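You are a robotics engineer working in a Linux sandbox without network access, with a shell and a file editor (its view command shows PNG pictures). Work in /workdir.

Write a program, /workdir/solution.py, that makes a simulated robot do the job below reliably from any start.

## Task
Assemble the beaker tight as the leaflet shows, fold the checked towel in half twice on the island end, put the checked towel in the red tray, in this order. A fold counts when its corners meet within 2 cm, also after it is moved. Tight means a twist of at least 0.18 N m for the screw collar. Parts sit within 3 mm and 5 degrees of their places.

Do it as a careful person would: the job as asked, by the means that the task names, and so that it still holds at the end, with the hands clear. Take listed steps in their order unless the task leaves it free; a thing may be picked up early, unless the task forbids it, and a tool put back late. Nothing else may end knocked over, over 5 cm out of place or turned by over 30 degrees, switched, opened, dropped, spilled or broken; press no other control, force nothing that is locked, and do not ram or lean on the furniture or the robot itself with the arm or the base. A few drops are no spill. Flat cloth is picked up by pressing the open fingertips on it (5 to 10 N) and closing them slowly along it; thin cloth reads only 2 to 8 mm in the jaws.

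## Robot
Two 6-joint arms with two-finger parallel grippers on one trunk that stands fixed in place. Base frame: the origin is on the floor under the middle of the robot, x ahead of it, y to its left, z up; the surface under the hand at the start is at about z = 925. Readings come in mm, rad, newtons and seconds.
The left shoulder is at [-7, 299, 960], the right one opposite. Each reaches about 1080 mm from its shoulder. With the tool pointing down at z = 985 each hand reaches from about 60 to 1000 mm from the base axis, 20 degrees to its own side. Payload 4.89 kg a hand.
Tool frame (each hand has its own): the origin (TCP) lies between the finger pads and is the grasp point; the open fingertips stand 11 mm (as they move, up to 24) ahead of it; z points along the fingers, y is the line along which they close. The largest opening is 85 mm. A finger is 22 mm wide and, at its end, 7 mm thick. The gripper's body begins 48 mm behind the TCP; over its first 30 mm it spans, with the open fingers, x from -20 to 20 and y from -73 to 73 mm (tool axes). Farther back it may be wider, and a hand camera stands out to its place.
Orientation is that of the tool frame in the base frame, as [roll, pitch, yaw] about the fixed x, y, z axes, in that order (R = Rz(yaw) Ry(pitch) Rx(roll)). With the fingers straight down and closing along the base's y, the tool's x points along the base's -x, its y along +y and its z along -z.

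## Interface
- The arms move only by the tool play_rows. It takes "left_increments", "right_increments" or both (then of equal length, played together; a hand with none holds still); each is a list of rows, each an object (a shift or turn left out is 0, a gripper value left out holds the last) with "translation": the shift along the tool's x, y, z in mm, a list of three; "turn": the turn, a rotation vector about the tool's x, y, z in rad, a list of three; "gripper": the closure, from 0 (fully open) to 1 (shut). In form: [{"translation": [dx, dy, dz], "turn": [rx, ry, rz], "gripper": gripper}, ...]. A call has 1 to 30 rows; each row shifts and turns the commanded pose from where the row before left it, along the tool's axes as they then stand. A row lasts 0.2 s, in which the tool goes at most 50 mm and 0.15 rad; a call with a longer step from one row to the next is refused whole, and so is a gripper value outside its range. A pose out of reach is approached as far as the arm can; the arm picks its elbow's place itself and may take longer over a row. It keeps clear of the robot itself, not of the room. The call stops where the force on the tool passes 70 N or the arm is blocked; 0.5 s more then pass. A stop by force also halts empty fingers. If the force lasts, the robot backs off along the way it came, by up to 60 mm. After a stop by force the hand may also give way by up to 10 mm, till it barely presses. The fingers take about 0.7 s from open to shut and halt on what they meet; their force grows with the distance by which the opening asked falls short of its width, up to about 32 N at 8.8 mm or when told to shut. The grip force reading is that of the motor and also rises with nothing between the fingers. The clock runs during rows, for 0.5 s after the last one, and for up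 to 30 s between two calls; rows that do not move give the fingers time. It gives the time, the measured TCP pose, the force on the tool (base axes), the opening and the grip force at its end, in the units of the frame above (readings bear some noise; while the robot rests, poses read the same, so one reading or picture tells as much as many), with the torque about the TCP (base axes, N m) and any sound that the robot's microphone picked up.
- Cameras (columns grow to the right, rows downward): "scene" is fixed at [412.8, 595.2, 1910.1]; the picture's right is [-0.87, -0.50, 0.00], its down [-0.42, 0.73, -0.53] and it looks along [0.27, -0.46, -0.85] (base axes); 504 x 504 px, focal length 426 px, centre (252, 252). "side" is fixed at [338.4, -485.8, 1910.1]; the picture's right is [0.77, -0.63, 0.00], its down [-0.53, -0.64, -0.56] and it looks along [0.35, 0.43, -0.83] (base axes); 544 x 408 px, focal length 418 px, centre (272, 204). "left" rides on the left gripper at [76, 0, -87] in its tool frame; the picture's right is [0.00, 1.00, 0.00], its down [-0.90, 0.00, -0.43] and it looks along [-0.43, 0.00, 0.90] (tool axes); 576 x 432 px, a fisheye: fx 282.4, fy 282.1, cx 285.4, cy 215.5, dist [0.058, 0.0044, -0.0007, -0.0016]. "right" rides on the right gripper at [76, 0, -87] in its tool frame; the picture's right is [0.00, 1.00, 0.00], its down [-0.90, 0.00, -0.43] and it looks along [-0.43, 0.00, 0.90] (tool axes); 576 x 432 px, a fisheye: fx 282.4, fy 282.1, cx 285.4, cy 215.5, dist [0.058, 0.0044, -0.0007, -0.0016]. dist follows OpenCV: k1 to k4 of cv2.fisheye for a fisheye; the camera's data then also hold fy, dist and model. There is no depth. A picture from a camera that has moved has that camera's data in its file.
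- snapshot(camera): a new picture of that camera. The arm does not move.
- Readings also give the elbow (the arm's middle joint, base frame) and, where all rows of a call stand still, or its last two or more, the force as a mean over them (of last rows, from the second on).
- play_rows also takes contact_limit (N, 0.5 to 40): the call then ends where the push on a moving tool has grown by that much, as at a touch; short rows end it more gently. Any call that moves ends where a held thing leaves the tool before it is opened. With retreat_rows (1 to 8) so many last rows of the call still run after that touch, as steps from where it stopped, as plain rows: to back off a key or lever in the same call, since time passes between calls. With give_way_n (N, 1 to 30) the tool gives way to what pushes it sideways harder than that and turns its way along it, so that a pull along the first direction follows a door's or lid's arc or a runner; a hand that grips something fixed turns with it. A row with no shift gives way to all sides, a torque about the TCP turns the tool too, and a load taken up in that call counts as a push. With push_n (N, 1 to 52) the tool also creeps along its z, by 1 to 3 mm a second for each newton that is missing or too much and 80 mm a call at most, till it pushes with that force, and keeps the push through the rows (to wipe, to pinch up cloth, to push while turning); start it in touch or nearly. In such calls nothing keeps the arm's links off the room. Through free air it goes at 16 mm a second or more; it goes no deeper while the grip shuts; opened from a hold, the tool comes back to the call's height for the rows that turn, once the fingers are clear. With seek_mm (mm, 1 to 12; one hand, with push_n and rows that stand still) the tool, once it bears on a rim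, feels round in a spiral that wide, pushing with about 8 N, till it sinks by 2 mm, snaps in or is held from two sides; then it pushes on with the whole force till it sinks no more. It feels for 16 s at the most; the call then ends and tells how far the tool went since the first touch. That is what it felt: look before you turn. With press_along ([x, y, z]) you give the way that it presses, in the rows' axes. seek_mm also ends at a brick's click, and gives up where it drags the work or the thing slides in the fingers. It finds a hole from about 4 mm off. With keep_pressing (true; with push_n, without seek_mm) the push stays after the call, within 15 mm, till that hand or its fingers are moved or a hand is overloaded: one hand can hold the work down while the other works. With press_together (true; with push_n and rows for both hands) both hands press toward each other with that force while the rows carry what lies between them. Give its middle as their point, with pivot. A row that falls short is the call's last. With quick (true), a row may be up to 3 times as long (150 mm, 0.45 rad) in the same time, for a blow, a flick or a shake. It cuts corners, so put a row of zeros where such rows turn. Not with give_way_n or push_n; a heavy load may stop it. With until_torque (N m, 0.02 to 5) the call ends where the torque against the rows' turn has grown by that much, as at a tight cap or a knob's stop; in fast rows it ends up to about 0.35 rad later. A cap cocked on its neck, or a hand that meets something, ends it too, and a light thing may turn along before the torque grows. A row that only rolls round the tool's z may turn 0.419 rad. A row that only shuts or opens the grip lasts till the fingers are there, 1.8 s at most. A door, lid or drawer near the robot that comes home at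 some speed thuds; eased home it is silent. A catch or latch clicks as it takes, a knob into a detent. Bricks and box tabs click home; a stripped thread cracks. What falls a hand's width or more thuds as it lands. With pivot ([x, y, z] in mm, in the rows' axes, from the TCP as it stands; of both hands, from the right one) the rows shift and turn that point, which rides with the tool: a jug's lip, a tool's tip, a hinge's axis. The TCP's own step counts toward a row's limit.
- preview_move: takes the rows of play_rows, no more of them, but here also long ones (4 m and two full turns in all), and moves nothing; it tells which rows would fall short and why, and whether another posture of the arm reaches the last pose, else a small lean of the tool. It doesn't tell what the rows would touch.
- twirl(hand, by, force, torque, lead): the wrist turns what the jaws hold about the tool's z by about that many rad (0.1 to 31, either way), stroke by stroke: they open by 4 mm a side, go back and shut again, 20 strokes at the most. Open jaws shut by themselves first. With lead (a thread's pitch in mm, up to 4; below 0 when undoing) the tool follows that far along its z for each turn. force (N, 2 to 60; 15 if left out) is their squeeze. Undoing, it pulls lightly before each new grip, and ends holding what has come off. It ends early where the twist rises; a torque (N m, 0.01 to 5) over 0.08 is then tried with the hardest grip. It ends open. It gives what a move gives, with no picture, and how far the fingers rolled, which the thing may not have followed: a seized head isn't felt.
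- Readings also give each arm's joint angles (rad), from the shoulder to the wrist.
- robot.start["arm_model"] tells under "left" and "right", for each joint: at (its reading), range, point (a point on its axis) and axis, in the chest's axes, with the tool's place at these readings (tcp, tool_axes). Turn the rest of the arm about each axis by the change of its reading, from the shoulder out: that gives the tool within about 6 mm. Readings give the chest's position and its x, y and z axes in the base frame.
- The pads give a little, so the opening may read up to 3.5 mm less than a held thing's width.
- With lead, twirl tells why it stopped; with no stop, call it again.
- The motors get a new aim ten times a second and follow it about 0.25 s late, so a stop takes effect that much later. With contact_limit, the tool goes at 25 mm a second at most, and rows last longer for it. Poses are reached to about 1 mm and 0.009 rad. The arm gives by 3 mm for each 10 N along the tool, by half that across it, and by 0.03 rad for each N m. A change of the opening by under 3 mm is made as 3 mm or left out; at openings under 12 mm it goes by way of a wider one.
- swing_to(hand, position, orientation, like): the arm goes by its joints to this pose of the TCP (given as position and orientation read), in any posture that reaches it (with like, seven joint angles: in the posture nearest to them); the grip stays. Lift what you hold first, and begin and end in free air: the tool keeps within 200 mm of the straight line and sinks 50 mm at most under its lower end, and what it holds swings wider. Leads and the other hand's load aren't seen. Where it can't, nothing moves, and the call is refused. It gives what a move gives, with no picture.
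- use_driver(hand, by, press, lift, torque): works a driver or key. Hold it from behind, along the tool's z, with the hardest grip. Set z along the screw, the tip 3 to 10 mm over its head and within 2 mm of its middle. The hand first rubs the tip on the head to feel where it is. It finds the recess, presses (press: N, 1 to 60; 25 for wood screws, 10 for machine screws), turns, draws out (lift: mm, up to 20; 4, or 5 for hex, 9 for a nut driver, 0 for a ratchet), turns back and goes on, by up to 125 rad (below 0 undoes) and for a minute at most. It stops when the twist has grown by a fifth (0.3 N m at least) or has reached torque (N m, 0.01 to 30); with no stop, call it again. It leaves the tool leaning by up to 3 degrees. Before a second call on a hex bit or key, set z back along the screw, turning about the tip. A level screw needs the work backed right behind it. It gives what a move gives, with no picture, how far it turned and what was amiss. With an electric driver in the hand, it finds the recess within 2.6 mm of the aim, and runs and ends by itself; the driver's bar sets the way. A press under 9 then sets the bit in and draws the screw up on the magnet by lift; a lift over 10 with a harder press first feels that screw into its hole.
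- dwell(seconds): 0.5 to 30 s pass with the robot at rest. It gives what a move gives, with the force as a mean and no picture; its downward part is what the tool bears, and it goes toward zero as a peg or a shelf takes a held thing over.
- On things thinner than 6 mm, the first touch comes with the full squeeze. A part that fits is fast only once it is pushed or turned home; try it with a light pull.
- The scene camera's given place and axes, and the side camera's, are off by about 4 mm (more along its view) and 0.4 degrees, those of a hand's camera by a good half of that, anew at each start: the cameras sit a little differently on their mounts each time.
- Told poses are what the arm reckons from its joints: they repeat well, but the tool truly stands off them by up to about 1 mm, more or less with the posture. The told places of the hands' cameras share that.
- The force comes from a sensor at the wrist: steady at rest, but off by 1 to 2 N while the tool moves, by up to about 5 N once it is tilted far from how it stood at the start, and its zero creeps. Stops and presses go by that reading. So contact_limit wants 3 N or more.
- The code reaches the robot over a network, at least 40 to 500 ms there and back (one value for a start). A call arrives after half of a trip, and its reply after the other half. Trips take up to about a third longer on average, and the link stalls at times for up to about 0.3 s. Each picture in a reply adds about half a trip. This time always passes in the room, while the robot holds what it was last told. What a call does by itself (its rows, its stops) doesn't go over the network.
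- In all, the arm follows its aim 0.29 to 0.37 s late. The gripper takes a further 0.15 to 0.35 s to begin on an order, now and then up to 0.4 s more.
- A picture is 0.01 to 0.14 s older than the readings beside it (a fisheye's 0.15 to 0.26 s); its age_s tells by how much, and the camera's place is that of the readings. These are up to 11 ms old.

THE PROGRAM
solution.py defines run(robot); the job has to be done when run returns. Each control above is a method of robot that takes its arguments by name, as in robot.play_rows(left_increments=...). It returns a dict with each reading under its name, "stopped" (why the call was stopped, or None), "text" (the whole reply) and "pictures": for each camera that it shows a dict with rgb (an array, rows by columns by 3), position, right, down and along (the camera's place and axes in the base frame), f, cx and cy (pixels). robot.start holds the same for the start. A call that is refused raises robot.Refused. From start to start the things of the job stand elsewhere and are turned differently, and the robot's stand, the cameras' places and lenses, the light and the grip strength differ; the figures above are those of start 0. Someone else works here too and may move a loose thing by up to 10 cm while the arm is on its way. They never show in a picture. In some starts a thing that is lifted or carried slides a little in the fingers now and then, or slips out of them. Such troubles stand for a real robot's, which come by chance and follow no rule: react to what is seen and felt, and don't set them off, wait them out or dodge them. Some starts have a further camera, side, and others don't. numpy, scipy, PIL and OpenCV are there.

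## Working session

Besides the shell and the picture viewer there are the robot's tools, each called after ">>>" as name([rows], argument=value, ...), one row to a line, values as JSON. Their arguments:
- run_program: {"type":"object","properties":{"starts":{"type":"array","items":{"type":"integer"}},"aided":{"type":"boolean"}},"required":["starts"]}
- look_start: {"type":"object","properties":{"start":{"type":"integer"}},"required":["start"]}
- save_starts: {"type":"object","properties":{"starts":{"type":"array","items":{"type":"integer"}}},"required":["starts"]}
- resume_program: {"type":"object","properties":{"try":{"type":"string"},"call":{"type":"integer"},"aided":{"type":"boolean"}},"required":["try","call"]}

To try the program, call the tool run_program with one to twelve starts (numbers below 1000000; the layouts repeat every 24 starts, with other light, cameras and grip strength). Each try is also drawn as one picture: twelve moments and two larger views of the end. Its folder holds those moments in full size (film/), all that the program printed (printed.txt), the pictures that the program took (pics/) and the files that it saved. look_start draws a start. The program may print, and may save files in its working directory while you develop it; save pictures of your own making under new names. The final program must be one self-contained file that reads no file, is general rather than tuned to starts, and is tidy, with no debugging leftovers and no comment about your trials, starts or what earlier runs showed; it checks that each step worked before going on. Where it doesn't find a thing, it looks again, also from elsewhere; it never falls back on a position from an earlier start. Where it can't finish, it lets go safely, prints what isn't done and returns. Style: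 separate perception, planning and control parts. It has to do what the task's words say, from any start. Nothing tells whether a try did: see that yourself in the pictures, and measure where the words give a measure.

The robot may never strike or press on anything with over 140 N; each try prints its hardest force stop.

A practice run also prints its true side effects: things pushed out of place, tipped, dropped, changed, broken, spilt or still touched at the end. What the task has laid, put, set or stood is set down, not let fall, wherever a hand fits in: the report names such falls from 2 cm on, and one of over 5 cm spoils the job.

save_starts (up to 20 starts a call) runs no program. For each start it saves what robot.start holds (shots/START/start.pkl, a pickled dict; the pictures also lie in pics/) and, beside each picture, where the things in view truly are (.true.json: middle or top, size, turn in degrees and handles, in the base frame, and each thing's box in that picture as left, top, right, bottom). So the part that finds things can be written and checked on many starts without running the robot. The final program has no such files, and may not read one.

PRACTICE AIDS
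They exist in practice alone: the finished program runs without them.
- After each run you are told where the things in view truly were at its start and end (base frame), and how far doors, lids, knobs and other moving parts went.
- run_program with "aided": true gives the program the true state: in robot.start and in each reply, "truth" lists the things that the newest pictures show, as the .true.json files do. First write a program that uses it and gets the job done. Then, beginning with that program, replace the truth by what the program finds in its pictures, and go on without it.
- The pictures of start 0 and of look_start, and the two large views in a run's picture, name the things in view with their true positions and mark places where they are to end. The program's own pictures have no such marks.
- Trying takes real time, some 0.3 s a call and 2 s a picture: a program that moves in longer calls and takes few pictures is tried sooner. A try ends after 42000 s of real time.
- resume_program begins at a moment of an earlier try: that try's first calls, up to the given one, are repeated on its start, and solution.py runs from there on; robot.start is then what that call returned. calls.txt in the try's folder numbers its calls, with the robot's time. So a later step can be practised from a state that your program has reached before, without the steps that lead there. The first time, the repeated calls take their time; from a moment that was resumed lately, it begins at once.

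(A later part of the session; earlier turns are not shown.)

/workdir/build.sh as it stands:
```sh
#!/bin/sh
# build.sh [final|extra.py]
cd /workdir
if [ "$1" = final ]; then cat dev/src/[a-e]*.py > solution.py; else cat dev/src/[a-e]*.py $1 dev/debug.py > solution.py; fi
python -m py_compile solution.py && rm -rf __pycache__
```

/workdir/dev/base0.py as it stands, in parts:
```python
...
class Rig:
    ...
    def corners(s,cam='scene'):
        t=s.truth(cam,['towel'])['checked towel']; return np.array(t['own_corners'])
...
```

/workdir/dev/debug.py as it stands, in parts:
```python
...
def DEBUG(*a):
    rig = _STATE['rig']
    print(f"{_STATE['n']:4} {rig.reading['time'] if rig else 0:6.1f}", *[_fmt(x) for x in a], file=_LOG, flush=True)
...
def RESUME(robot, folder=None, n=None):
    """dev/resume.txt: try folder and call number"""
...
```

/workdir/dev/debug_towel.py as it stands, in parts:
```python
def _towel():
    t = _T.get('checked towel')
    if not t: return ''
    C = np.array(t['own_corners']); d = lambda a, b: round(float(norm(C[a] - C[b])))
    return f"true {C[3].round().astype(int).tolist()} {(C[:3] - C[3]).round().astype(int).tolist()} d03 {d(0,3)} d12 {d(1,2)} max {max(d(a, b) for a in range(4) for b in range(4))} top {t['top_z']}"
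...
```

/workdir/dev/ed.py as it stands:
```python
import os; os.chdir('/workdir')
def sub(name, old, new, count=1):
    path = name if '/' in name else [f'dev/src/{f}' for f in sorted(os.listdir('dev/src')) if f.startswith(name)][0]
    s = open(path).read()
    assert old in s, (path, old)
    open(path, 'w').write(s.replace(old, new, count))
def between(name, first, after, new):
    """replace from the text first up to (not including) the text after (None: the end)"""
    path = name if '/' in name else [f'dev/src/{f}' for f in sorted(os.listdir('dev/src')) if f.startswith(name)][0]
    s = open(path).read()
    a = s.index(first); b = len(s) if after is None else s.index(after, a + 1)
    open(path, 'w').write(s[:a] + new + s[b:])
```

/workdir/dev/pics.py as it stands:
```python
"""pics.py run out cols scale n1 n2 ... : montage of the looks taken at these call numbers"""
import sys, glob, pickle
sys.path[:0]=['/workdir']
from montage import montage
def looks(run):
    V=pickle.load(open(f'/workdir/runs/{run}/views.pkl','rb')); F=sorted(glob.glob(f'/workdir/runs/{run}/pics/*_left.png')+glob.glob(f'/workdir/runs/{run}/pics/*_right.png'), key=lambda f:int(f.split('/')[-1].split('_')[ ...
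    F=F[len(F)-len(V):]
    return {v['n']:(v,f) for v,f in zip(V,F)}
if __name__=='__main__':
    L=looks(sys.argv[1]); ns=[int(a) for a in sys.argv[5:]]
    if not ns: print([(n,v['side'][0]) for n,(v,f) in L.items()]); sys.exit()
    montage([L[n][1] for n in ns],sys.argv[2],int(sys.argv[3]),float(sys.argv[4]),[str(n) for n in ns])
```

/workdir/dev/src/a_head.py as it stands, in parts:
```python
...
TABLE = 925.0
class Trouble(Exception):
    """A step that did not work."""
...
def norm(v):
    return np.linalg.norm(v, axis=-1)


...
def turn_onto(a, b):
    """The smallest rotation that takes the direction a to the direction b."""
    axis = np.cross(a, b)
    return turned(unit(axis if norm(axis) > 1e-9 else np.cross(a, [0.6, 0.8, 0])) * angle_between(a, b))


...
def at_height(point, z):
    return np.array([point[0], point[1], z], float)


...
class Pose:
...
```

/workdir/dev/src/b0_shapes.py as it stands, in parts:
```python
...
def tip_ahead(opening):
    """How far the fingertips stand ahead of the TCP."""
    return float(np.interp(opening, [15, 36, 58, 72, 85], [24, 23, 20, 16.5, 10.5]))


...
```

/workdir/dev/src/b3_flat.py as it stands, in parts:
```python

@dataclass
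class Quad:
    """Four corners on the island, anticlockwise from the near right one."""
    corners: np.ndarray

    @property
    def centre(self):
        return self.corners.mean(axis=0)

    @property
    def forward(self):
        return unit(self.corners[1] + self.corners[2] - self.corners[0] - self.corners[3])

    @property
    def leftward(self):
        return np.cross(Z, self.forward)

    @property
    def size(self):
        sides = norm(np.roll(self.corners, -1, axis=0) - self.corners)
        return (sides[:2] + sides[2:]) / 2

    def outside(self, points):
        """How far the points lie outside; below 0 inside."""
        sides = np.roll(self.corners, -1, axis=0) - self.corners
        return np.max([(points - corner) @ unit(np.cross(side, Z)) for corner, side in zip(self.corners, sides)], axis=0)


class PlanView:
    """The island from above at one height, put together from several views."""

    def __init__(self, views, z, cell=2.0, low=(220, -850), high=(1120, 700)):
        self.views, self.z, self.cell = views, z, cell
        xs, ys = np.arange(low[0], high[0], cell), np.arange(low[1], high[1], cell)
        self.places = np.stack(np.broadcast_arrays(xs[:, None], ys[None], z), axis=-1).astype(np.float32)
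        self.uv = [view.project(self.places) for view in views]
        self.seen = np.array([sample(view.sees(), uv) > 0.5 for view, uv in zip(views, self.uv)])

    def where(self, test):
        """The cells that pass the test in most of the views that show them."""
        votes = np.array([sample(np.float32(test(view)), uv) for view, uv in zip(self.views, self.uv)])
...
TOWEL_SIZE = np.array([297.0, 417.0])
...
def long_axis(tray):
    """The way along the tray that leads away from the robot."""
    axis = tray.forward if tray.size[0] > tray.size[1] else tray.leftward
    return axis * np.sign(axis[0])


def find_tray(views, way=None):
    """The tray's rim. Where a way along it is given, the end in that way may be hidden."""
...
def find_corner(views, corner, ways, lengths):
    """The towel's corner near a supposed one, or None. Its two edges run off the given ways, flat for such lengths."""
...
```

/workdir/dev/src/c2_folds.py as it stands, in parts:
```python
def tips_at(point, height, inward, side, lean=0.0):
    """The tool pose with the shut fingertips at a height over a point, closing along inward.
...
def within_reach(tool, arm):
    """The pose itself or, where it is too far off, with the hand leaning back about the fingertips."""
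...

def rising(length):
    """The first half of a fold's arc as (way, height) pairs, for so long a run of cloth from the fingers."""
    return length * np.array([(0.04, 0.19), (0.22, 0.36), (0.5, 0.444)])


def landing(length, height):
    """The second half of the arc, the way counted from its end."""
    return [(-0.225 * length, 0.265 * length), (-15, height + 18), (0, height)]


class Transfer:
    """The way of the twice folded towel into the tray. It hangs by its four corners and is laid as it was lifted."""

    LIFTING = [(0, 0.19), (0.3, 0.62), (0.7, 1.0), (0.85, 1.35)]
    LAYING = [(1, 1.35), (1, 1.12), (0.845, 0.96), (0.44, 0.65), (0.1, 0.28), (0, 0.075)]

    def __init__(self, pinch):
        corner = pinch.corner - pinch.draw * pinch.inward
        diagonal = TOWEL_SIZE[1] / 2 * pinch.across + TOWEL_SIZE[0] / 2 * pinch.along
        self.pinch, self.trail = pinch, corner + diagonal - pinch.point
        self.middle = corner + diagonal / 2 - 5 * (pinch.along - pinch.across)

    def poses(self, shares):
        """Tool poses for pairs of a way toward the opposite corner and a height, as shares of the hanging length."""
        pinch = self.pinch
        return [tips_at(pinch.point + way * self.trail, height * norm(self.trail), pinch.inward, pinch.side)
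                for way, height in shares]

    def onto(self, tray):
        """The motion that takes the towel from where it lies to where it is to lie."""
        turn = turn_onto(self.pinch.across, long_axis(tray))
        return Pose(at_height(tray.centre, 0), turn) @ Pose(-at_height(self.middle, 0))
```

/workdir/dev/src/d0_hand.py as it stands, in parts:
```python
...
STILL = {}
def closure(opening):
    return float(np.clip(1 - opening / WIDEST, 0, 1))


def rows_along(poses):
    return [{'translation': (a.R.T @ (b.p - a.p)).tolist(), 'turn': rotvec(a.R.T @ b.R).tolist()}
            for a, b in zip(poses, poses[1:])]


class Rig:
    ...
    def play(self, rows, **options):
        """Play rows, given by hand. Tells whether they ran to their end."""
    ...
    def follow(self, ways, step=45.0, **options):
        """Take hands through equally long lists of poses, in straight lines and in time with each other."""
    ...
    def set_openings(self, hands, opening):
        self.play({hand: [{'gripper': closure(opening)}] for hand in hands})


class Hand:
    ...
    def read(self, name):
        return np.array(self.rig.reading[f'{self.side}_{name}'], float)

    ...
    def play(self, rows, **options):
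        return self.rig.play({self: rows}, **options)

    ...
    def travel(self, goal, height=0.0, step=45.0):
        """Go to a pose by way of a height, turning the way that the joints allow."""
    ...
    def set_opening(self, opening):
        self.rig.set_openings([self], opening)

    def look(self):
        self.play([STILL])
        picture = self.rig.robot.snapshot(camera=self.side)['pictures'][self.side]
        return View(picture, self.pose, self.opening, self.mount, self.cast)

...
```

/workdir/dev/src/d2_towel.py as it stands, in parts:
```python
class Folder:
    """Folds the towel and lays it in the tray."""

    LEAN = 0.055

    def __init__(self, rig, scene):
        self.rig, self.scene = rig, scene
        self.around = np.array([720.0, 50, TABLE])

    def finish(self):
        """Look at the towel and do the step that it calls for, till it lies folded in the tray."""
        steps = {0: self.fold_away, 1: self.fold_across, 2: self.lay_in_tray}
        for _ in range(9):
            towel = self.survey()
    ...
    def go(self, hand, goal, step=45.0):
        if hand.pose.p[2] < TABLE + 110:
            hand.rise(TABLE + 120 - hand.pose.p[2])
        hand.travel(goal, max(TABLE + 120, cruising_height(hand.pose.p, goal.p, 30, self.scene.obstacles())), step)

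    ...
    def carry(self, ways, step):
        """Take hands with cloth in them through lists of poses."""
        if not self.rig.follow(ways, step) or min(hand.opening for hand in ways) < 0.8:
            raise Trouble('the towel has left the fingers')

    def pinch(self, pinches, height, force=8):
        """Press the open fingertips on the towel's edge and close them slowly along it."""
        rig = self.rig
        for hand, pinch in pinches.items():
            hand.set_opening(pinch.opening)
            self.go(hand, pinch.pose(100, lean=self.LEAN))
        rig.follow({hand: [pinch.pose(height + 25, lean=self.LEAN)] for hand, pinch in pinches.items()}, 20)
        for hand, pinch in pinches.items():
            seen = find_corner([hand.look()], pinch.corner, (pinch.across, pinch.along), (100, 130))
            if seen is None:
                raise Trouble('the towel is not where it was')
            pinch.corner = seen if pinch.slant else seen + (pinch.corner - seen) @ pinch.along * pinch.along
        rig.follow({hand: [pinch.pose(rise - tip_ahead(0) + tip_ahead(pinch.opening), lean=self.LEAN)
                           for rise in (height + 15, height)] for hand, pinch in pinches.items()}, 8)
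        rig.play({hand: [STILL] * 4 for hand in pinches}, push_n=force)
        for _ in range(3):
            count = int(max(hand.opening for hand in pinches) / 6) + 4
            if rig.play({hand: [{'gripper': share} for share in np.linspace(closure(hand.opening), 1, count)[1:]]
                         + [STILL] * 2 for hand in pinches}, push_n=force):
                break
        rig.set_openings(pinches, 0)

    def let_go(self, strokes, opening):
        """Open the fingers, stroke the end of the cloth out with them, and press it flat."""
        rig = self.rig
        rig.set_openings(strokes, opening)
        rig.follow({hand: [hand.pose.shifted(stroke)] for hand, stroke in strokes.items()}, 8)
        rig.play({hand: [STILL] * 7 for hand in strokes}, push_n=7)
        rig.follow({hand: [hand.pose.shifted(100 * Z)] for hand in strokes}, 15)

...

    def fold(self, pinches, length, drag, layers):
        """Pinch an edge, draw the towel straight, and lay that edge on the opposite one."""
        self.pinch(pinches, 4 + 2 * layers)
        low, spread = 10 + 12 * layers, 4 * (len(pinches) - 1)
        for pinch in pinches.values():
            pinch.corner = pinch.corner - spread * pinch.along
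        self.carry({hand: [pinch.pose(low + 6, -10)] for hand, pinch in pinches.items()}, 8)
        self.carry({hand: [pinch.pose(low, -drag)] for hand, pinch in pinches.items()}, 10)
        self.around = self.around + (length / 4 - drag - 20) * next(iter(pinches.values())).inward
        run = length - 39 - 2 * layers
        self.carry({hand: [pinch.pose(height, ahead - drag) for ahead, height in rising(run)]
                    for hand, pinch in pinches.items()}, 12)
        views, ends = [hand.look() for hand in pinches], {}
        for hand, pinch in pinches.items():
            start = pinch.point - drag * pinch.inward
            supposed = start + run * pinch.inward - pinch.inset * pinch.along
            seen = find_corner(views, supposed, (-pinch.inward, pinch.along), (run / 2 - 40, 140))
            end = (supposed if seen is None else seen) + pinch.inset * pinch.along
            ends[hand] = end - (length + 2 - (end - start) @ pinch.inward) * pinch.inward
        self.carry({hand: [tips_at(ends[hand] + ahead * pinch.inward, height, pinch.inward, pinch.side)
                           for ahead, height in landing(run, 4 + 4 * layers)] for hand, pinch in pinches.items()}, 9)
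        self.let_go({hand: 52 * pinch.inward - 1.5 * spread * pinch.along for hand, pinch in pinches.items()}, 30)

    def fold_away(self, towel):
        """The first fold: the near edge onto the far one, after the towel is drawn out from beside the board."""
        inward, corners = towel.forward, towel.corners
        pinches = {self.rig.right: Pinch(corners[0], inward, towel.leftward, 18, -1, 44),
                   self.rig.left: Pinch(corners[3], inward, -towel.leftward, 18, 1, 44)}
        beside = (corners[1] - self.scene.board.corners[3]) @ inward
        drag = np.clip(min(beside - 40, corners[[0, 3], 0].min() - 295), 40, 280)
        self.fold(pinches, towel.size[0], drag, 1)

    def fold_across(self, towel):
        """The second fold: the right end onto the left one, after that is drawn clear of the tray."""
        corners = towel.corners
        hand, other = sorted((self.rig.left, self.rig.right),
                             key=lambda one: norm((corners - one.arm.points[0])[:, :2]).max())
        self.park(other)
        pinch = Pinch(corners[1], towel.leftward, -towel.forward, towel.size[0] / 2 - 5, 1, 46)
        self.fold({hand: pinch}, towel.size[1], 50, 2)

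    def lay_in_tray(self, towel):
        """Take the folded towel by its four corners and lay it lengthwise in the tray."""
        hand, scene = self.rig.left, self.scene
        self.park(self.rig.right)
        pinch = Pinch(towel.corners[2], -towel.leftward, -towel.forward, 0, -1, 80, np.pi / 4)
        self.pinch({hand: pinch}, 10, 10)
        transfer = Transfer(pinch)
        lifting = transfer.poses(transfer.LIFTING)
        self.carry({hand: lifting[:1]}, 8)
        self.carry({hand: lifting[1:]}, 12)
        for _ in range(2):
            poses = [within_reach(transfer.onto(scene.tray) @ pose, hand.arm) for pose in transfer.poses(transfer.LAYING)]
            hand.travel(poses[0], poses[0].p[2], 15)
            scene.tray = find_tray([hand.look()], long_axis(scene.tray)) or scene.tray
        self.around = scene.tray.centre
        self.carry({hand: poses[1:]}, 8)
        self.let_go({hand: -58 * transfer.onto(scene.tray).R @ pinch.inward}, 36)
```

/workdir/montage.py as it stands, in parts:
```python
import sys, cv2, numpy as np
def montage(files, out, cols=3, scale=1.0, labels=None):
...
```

```bash
cd /workdir && python - <<'E'
import sys, cv2
sys.path[:0]=['/workdir','/workdir/dev']
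from montage import montage
from pics import looks
F=[];lab=[]
for s in (2,9,11,13):
    L=looks(f'038_start{s}'); ks=list(L)
    for k in (ks[-8],ks[-5],ks[-3],ks[-1]): F.append(L[k][1]); lab.append(f'{s}:{k}')
montage(F,'v/a.png',4,0.8,lab)
E
head -60 runs/038_start11/log.txt | grep -v search | cut -c1-170 | head -32
```

```text
  17   26.7 == CHECK survey 
  24   48.9   follow cup [ 709.3 -280.4 1042.9] tilt 0 0.52 err [ 0.3 -0.4 -0.6] truetilt 0
  29   57.1   support cup 0.45 err [ 0.2 -0.6  0.1] truetilt 0
  37   68.6   held cup 0.22 moved [ 0.3 -0.1  0.9] [-0.  0.  0.] err [-0.1  0.1 -1.4] truetilt 0
  37   68.6 take cup opening 54.70 lean 0.09
  38   68.6   !! stopped in row 4 (right hand): the held thing left the tool; the commanded pose is now the
  38   70.7 TROUBLE in stand_cup_aside a move was stopped: stopped in row 4 (right hand): the held thing left the tool; the commanded pose is now the measured one
  40   71.8   held cup 0.01 moved [-0.2 -0.1 -0. ] [ 0. -0.  0.] err [-36.8 -31.8  62.7] truetilt 0
  40   71.8 TROUBLE in stand_cup_aside the cup has left the fingers
  46   82.2   follow cup [ 682.1 -300.  1031.9] tilt 0 0.00 err [-28.9 -24.  -11.6] truetilt 0
  52   93.8   follow cup [ 711.6 -276.  1042.6] tilt 0 0.47 err [ 0.6  0.  -0.9] truetilt 0
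  57  102.8   support cup 0.45 err [-0.1  0.5  0.2] truetilt 0
  65  114.3   held cup 0.22 moved [ 0.1 -0.6  0.2] [-0.  0. -0.] err [-0.3  0.  -0.8] truetilt 0
  65  114.3 take cup opening 55.20 lean 0.36
  68  120.2   held cup 0.47 moved [-0.7 -0.8  1.1] [-0.  0.  0.] err [-0.4  0.1 -1.7] truetilt 0
  72  126.3   lowered -0.13
  74  129.5 == CHECK stand_cup_aside 
  80  138.6   tray None err None
  86  145.4   tray [289.4 211. ] err [-5.7 -4.8]
  86  145.4 survey folds 0 [[561, -176], [859, -176], [859, 220], [569, 233]] size [294.1 402.2] fill 1.00 stray 0 whole True
  86  145.4     true [867, 232, 926] [[-298, 3, 0], [-303, -408, 0], [-4, -412, 0]] d03 298 d12 299 max 509 top 939.0
  86  145.4 == CHECK towel
  93  161.0   corner [ 560.8 -175.7] -> [ 563.1 -175.9] err [-0.9  0.1  1. ]
  95  162.3   corner [569.4 232.9] -> [568.8 227.7] err [-0.2 -7.3  1. ]
  99  172.3 pinch right 2.30 [ 584.5 -157.1    1.5] left 0.00 [588.9 214.2   1.1]
 100  172.3   !! stopped in row 4 (left hand): the held thing left the tool; the commanded pose is now the 
 100  173.9 TROUBLE in carry the towel has left the fingers
 113  195.3   tray [278.6 211.3] err [ 1.1 -4. ]
 119  202.1   tray [289.9 211.4] err [-6.6 -5.4]
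 119  202.1 survey folds 0 [[540, -177], [830, -202], [853, 207], [574, 229]] size [285.8 407.9] fill 0.99 stray 0 whole True
 119  202.1     true [865, 215, 926] [[-295, 10, 0], [-323, -392, 1], [-32, -418, 0]] d03 295 d12 292 max 508 top 935.0
 119  202.1 == CHECK towel
```

View /workdir/v/a.png

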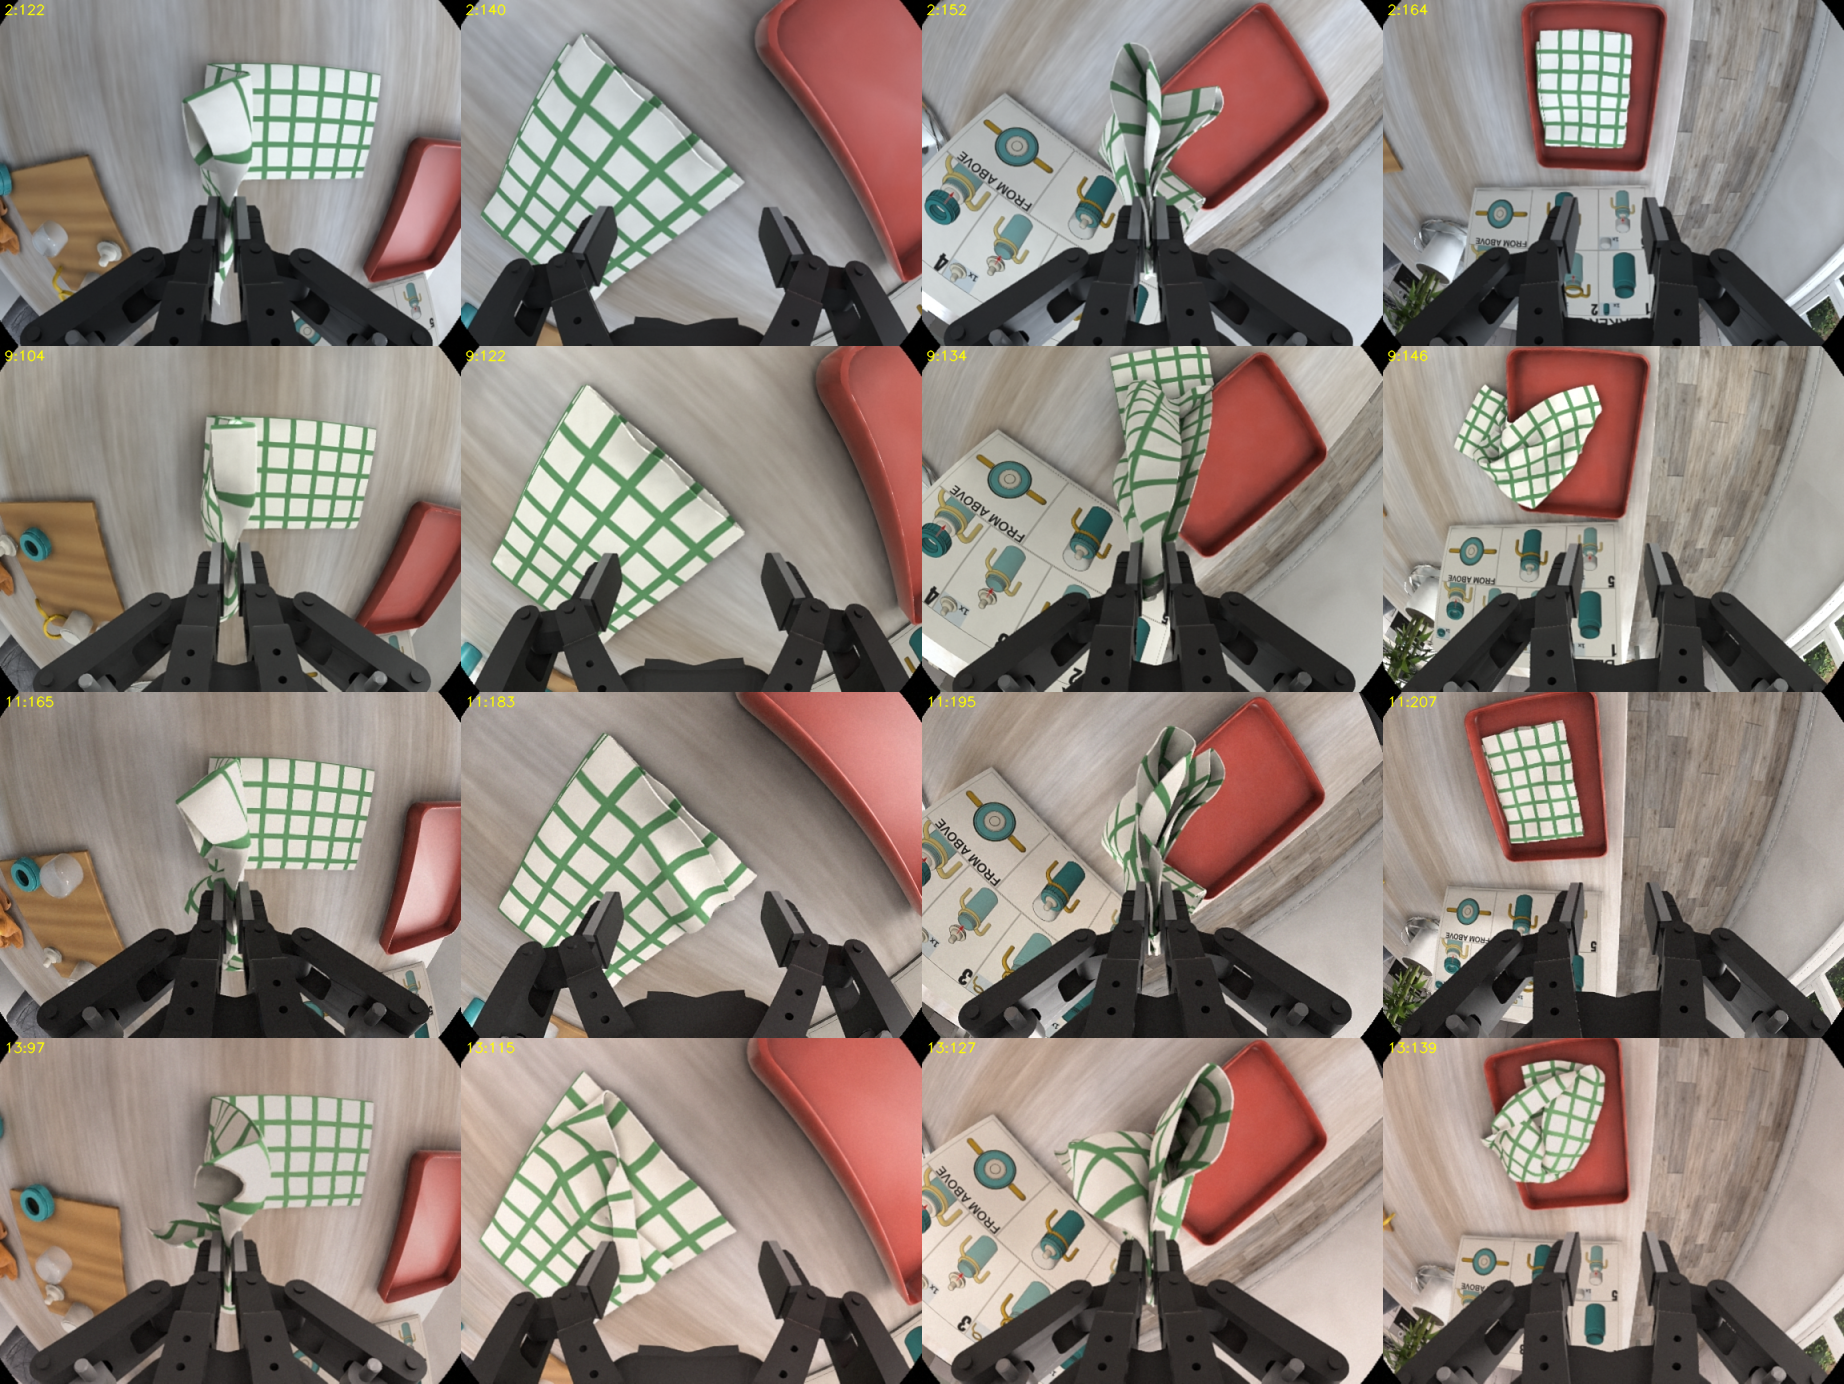

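```bash
cd /workdir
python - <<'E'
exec(open('/workdir/dev/ed.py').read())
between('c2', "@dataclass\nclass Pinch", "def rising", '''@dataclass
class Pinch:
    """Where a hand takes the towel: by an edge, so far along it from a corner, with the outer finger just outside.

    across and along are the ways of the two edges from that corner. A slant turns the fingers from across to along.
    """
    corner: np.ndarray
    across: np.ndarray
    along: np.ndarray
    inset: float
    side: int
    opening: float
    layers: int
    slant: float = 0.0

    @property
    def inward(self):
        return np.cos(self.slant) * self.across + np.sin(self.slant) * self.along

    @property
    def taken(self):
        """How much cloth lies between the fingers."""
        return self.opening - 4

    @property
    def point(self):
        return self.corner + self.inset * self.along + self.taken * self.inward

    def pose(self, height, ahead=0.0):
        return tips_at(self.point + ahead * self.inward, height, self.inward, self.side)

    def astride(self, height, opening=None):
        """The pose with the inner fingertip over the point, and the outer one lower by the cloth's thickness."""
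        opening = opening or self.opening
        lean = (1.2 + 1.2 * self.layers) / max(opening, 30)
        R = tips_at(self.point, 0, self.inward, self.side, lean).R
        inner = R @ [0, np.sign(R[:, 1] @ self.inward) * opening / 2, tip_ahead(self.opening)]
        return Pose(at_height(self.point, TABLE + height) - inner, R)


''')
between('c2', "class Transfer", None, '''class Transfer:
    """The way of the twice folded towel into the tray.

    It hangs by its four corners, and is laid with its other face up, so that the pinched tips can be stroked out.
    """

    LIFTING = [(0, 0.19), (0.3, 0.62), (0.7, 1.0), (0.85, 1.35)]
    LAYING = [(1, 1.35), (1, 1.12), (0.845, 0.96), (0.44, 0.65), (0.1, 0.28), (0, 0.085)]

    def __init__(self, pinch):
        self.pinch = pinch
        self.diagonal = TOWEL_SIZE[1] / 2 * pinch.across + TOWEL_SIZE[0] / 2 * pinch.along

    def flipped(self, way):
        return way - 2 * (way @ self.pinch.inward) * self.pinch.inward

    def poses(self, shares, trail):
        """Tool poses for pairs of a way toward the opposite corner and a height, as shares of the hanging length."""
        pinch = self.pinch
        return [tips_at(pinch.point + way * trail, height * norm(trail), pinch.inward, pinch.side) for way, height in shares]

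    def lifting(self):
        return self.poses(self.LIFTING, self.pinch.corner + self.diagonal - self.pinch.point)

    def laying(self, tray):
        pinch = self.pinch
        corner = pinch.corner - pinch.point
        middle = pinch.point + self.flipped(corner + self.diagonal / 2 - 5 * (pinch.along - pinch.across))
        turn = turn_onto(self.flipped(pinch.across), long_axis(tray))
        motion = Pose(at_height(tray.centre, 0), turn) @ Pose(-at_height(middle, 0))
        return [motion @ pose for pose in self.poses(self.LAYING, self.flipped(corner + self.diagonal))]
''')
sub('d2', "    LEAN = 0.055\n\n", "")
between('d2', "    def pinch(self", "    def let_go", '''    def pinch(self, pinches):
        """Press the open fingertips on the towel's edge, and slowly close the outer one toward the inner one."""
        rig = self.rig
        for hand, pinch in pinches.items():
            hand.set_opening(pinch.opening)
            self.go(hand, pinch.astride(100))
        rig.follow({hand: [pinch.astride(35)] for hand, pinch in pinches.items()}, 20)
        for hand, pinch in pinches.items():
            seen = find_corner([hand.look()], pinch.corner, (pinch.across, pinch.along), (110, 130))
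            if seen is None:
                raise Trouble('the towel is not where it was')
            pinch.corner = seen if pinch.slant else seen + (pinch.corner - seen) @ pinch.along * pinch.along
        for height in (22, 18, 6):
            rig.follow({hand: [pinch.astride(height + pinch.layers)] for hand, pinch in pinches.items()}, 8)
        rig.play({hand: [STILL] * 8 for hand in pinches}, push_n=10)
        self.tell(pinches)
        for _ in range(3):
            if rig.play({hand: self.closing(pinch, hand.opening) for hand, pinch in pinches.items()}, push_n=10):
                break
        self.tell(pinches)
        rig.set_openings(pinches, 0)

    def tell(self, pinches):
        for hand, pinch in pinches.items():
            s = np.sign(hand.pose.R[:, 1] @ pinch.inward)
            tip = lambda s: hand.pose(np.array([0, s * hand.opening / 2, tip_ahead(hand.opening)]))
            F = hand.read('ft_force')
            M = 1000 * hand.read('moment') @ np.cross(pinch.inward, Z)
            DEBUG('    tips', hand.opening, 'inner z', tip(s)[2] - TABLE, 'outer z', tip(-s)[2] - TABLE, 'slid', (tip(s) - pinch.point) @ pinch.inward, 'Fz', F[2], 'Fin', F @ pinch.inward, 'M', M)

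    @staticmethod
    def closing(pinch, opening):
        openings = np.linspace(max(min(opening, pinch.opening), 12), 12, int((pinch.opening - 12) / 3.3) + 1)
        rows = rows_along([pinch.astride(0, width) for width in np.r_[openings, 5]])
        return [dict(row, gripper=closure(width)) for row, width in zip(rows, np.r_[openings[1:], 0])] + [STILL] * 3

''')
between('d2', "    def fold(self", "    def fold_away", '''    def fold(self, pinches, length, drag):
        """Pinch an edge, draw the towel straight, and lay that edge on the opposite one."""
        self.pinch(pinches)
        first = next(iter(pinches.values()))
        inward, run = first.inward, length - first.taken + 2
        low, spread = 10 + 12 * first.layers, 4 * (len(pinches) - 1)
        for pinch in pinches.values():
            pinch.corner = pinch.corner - spread * pinch.along
        self.carry({hand: [pinch.pose(low + 6, -10)] for hand, pinch in pinches.items()}, 8)
        self.carry({hand: [pinch.pose(low, -drag)] for hand, pinch in pinches.items()}, 10)
        self.around = self.around + (length / 4 - drag) * inward
        self.carry({hand: [pinch.pose(height, ahead - drag) for ahead, height in rising(run)]
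                    for hand, pinch in pinches.items()}, 12)
        views, ends = [hand.look() for hand in pinches], {}
        for hand, pinch in pinches.items():
            start = pinch.point - drag * inward
            supposed = start + run * inward - pinch.inset * pinch.along
            seen = find_corner(views, supposed, (-inward, pinch.along), (run / 2 - 40, 140))
            end = (supposed if seen is None else seen) + pinch.inset * pinch.along
            ends[hand] = end - (length + 2 - (end - start) @ inward) * inward
        self.carry({hand: [tips_at(ends[hand] + ahead * inward, height, inward, pinch.side)
                           for ahead, height in landing(run, 4 + 4 * pinch.layers)] for hand, pinch in pinches.items()}, 9)
        self.let_go({hand: (pinch.taken + 11) * inward - 1.5 * spread * pinch.along for hand, pinch in pinches.items()})

''')
sub('d2', "def let_go(self, strokes, opening):", "def let_go(self, strokes):")
sub('d2', "rig.set_openings(strokes, opening)", "rig.set_openings(strokes, 30)")
sub('d2', "18, -1, 44)", "18, -1, 48, 1)"); sub('d2', "18, 1, 44)", "18, 1, 48, 1)")
sub('d2', "drag = np.clip(min(beside - 40, corners[[0, 3], 0].min() - 295), 40, 280)\n        self.fold(pinches, towel.size[0], drag, 1)", "drag = np.clip(min(beside - 20, corners[[0, 3], 0].min() - 270), 50, 300)\n        self.fold(pinches, towel.size[0], drag)")
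sub('d2', "- 5, 1, 46)\n        self.fold({hand: pinch}, towel.size[1], 50, 2)", "- 5, 1, 60, 2)\n        self.fold({hand: pinch}, towel.size[1], 70)")
between('d2', "        pinch = Pinch(towel.corners[2]", None, '''        pinch = Pinch(towel.corners[2], -towel.leftward, -towel.forward, 0, -1, 80, 4, np.pi / 4)
        self.pinch({hand: pinch})
        transfer = Transfer(pinch)
        self.carry({hand: transfer.lifting()[:1]}, 8)
        self.carry({hand: transfer.lifting()[1:]}, 12)
        for _ in range(2):
            poses = [within_reach(pose, hand.arm) for pose in transfer.laying(scene.tray)]
            hand.travel(poses[0], poses[0].p[2], 15)
            scene.tray = find_tray([hand.look()], long_axis(scene.tray)) or scene.tray
        self.around = scene.tray.centre
        self.carry({hand: poses[1:]}, 8)
        self.let_go({hand: (pinch.taken + 5) * hand.pose.R[:, 1] * np.sign(hand.pose.R[0, 1]) * -1})
''')
E
cat > dev/x4.py <<'E'

def run(robot):
    """from a resumed state: finish the towel; pops 'folder call [python]' from dev/queue.txt"""
    import fcntl
    with open('/workdir/dev/queue.txt', 'r+') as f:
        fcntl.flock(f, fcntl.LOCK_EX)
        lines = f.read().splitlines(); line = lines[0]
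        f.seek(0); f.truncate(); f.write('\n'.join(lines[1:]) + '\n')
    folder, n, *code = line.split(None, 2)
    rig, scene = RESUME(robot, folder, n)
    job = Folder(rig, scene)
    rig.left.look(); job.around = np.array(_T['checked towel']['centre'])
    if code: exec(code[0], globals(), locals())
    try: job.finish()
    finally: print(_towel())
E
cat > dev/queue.txt <<'E'
038_start9 116
038_start13 82
E
./build.sh dev/x4.py
```

```text
(no output)
```

>>> resume_program(try="038_start9", call=116, aided=true)

```text
start 9: the program ran to its end; ended at 326 s after 41 calls; force stops 0; side effects: none; picture: runs/039_start9/film.png
truly, at the start (base frame, mm): beaker cup middle [603.0, -184.0, 990.0], turned 162.0 degrees; handle ring middle [796.0, -356.0, 949.0], turned 12.0 degrees; spout middle [603.0, -383.0, 957.0], turned -59.0 degrees; screw collar middle [596.0, -299.0, 948.0], turned -18.0 degrees; spout cover middle [807.0, -214.0, 959.0], turned -42.0 degrees; checked towel middle [696.0, 77.0, 926.0], its own corners [[550.0, 284.0, 926.0], [543.0, -128.0, 926.0], [843.0, -132.0, 926.0], [847.0, 279.0, 926.0]], 100% lying open; island end top [640.0, -62.0, 925.0], turned -90.0 degrees; tray top [675.0, 408.0, 929.0], turned -96.0 degrees
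truly, at the end (base frame, mm): beaker cup middle [413.0, -395.0, 978.0], turned 165.0 degrees; handle ring middle [796.0, -356.0, 949.0], turned 12.0 degrees; spout middle [603.0, -383.0, 957.0], turned -59.0 degrees; screw collar middle [596.0, -299.0, 948.0], turned -18.0 degrees; spout cover middle [807.0, -214.0, 959.0], turned -42.0 degrees; checked towel middle [707.0, 426.0, 947.0], its own corners [[617.0, 395.0, 937.0], [594.0, 382.0, 944.0], [574.0, 364.0, 940.0], [742.0, 435.0, 930.0]], 25% lying open; island end top [640.0, -62.0, 925.0], turned -90.0 degrees; tray top [675.0, 408.0, 929.0], turned -96.0 degrees; red tray middle [675.0, 408.0, 942.0], turned -96.0 degrees; orange t-shirt middle [661.0, -539.0, 955.0], its own corners (two of the hem, then the upper outer ends) [[629.0, -550.0, 934.0], [655.0, -557.0, 926.0], [719.0, -625.0, 926.0], [634.0, -439.0, 927.0]], the middle of its top edge [705.0, -522.0, 927.0], 21% lying open; beaker leaflet middle [960.0, 278.0, 1058.0], turned -88.0 degrees; drying board middle [679.0, -277.0, 957.0], turned -91.0 degrees
truly, parts that move: island top drawer slides from 0 (shut) to 428 (open) mm: 0 at the start, 0 to 0 on the way, 0 at the end; island second drawer slides from 0 (shut) to 428 (open) mm: 0 at the start, 0 to 0 on the way, 0 at the end
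true [742, 435, 930] [[-125, -40, 7], [-148, -53, 14], [-168, -71, 10]] d03 131 d12 27 max 183 top 1005.0
<run_path>.Trouble: the towel lies crumpled
```

>>> resume_program(try="038_start13", call=82, aided=true)

```text
start 13: the program ran to its end; ended at 448 s after 173 calls; force stops 0; side effects: none; picture: runs/040_start13/film.png
truly, at the start (base frame, mm): beaker cup middle [678.0, -209.0, 990.0], turned -101.0 degrees; handle ring middle [876.0, -207.0, 958.0], turned 98.0 degrees; spout middle [810.0, -350.0, 957.0], turned -159.0 degrees; screw collar middle [615.0, -290.0, 948.0], turned 25.0 degrees; spout cover middle [728.0, -300.0, 959.0], turned 170.0 degrees; checked towel middle [750.0, 63.0, 926.0], its own corners [[601.0, 267.0, 926.0], [600.0, -144.0, 926.0], [900.0, -144.0, 926.0], [898.0, 267.0, 926.0]], 100% lying open; island end top [690.0, -62.0, 925.0], turned -90.0 degrees; tray top [690.0, 390.0, 929.0], turned -86.0 degrees
truly, at the end (base frame, mm): beaker cup middle [480.0, -374.0, 978.0], turned -102.0 degrees; handle ring middle [876.0, -207.0, 958.0], turned 98.0 degrees; spout middle [810.0, -350.0, 957.0], turned -159.0 degrees; screw collar middle [615.0, -290.0, 948.0], turned 25.0 degrees; spout cover middle [728.0, -300.0, 959.0], turned 170.0 degrees; checked towel middle [588.0, 99.0, 933.0], its own corners [[651.0, 217.0, 928.0], [611.0, 151.0, 928.0], [678.0, 57.0, 931.0], [653.0, 220.0, 926.0]], 29% lying open; island end top [690.0, -62.0, 925.0], turned -90.0 degrees; tray top [690.0, 390.0, 929.0], turned -86.0 degrees; red tray middle [690.0, 390.0, 942.0], turned -86.0 degrees; island top drawer middle [755.0, 286.0, 764.0], slid to 0.0 (shut 0.0, open 428.0); beaker leaflet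 middle [1044.0, 280.0, 1058.0], turned -92.0 degrees
truly, parts that move: island top drawer slides from 0 (shut) to 428 (open) mm: 0 at the start, 0 to 0 on the way, 0 at the end; island second drawer slides from 0 (shut) to 428 (open) mm: 0 at the start, 0 to 0 on the way, 0 at the end
true [653, 220, 926] [[-2, -3, 2], [-42, -69, 2], [25, -163, 5]] d03 4 d12 115 max 165 top 976.0
<run_path>.Trouble: the towel does not get folded and into the tray
```

```bash
cd /workdir; for r in 039_start9 040_start13; do echo == $r; grep -v "tray\|CHECK" runs/$r/log.txt | head -26 | sed 's/\[\[[0-9].*\]\] size/size/' | cut -c1-150; done;  python - <<'E'
import sys, cv2
sys.path[:0]=['/workdir','/workdir/dev']
from montage import montage
from pics import looks
F=[];lab=[]
for r,ix in (('039_start9',(3,4,-1)),('040_start13',(3,4,7))):
    L=looks(r); ks=list(L)
    for k in ix: F.append(L[ks[k]][1]); lab.append(f'{r}:{ks[k]}')
montage(F,'v/a.png',3,0.9,lab)
E
```

```text
== 039_start9
 124  246.5     true [573, 218, 926] [[-3, 1, 1], [1, 2, 3], [0, 2, 7]] d03 3 d12 4 max 7 top 941.0
 130  259.7   corner [570.9 224.3] -> [577.7 222.4] err [4.7 4.4 1. ]
 134  266.6     tips 82.00 inner z 4.40 outer z -0.32 slid 0.15 Fz 9.30 Fin -2.11 M -354.59
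 135  272.3     tips 4.00 inner z 3.36 outer z 2.57 slid 0.49 Fz 8.50 Fin -2.61 M 20.53
 136  273.3 pinch left 4.00 [525.  169.6   3. ]
 137  275.4   carry 3.60 [522.5 168.9  31.6]
 138  281.2   carry 3.60 [441.7  38.9 245.5]
 147  305.5   carry 3.60 [620.1 398.1  16.2]
 157  325.8     true [742, 435, 930] [[-125, -40, 7], [-148, -53, 14], [-168, -71, 10]] d03 131 d12 27 max 183 top 1005.0
 157  325.8 CRASH
Traceback (most recent call last):
  File "solution.py", line 1809, in run
    try: _run(_Spy(robot))
         ~~~~^^^^^^^^^^^^^
  File "solution.py", line 1697, in run
    try: job.finish()
         ~~~~~~~~~~^^
  File "solution.py", line 1521, in finish
    raise Trouble('the towel lies crumpled')
<run_path>.Trouble: the towel lies crumpled
 157  325.8 end; real s 261.12
== 040_start13
  90  152.9     true [658, 265, 926] [[-3, -1, 4], [-8, -409, 12], [-5, -413, 0]] d03 5 d12 13 max 413 top 938.0
  96  164.9   corner [ 652.3 -149. ] -> [ 656.6 -150.2] err [ 3.6 -2.2  1. ]
 100  170.9     tips 60.80 inner z 1.58 outer z -0.95 slid -0.48 Fz 9.70 Fin -1.00 M -391.81
 101  175.3     tips 3.20 inner z 1.74 outer z 1.37 slid -1.95 Fz 8.50 Fin -2.31 M -61.12
 102  176.2 pinch left 3.20 [585.1 -96.4   1.6]
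 103  178.0   carry 2.90 [ 583.9 -101.1   35.2]
 104  180.3   carry 2.90 [ 583.1 -163.    33.7]
 105  185.4   carry 2.90 [587.1  18.6 161. ]
 107  186.4   corner [658.8 198.6] -> None err 
 108  192.0   carry 2.90 [589.6 144.4  12.4]
 119  212.6     true [653, 220, 926] [[-2, -3, 2], [-42, -69, 2], [25, -163, 5]] d03 4 d12 115 max 165 top 976.0
 125  224.5   corner [646.3 218.5] -> None err 
 125  224.5 TROUBLE in pinch the towel is not where it was
 137  244.1     true [653, 220, 926] [[-2, -3, 2], [-42, -69, 2], [25, -163, 5]] d03 4 d12 115 max 165 top 976.0
 143  255.8   corner [648.3 218.5] -> None err 
 143  255.8 TROUBLE in pinch the towel is not where it was
 155  275.1     true [653, 220, 926] [[-2, -3, 2], [-42, -69, 2], [25, -163, 5]] d03 4 d12 115 max 165 top 976.0
 161  287.2   corner [646.5 218.6] -> None err 
 161  287.2 TROUBLE in pinch the towel is not where it was
 173  306.2     true [653, 220, 926] [[-2, -3, 2], [-42, -69, 2], [25, -163, 5]] d03 4 d12 115 max 165 top 976.0
 179  318.1   corner [646.3 218.5] -> None err 
 179  318.1 TROUBLE in pinch the towel is not where it was
 191  337.2     true [653, 220, 926] [[-2, -3, 2], [-42, -69, 2], [25, -163, 5]] d03 4 d12 115 max 165 top 976.0
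 197  349.2   corner [647.7 218.7] -> None err 
 197  349.2 TROUBLE in pinch the towel is not where it was
 209  368.2     true [653, 220, 926] [[-2, -3, 2], [-42, -69, 2], [25, -163, 5]] d03 4 d12 115 max 165 top 976.0
```

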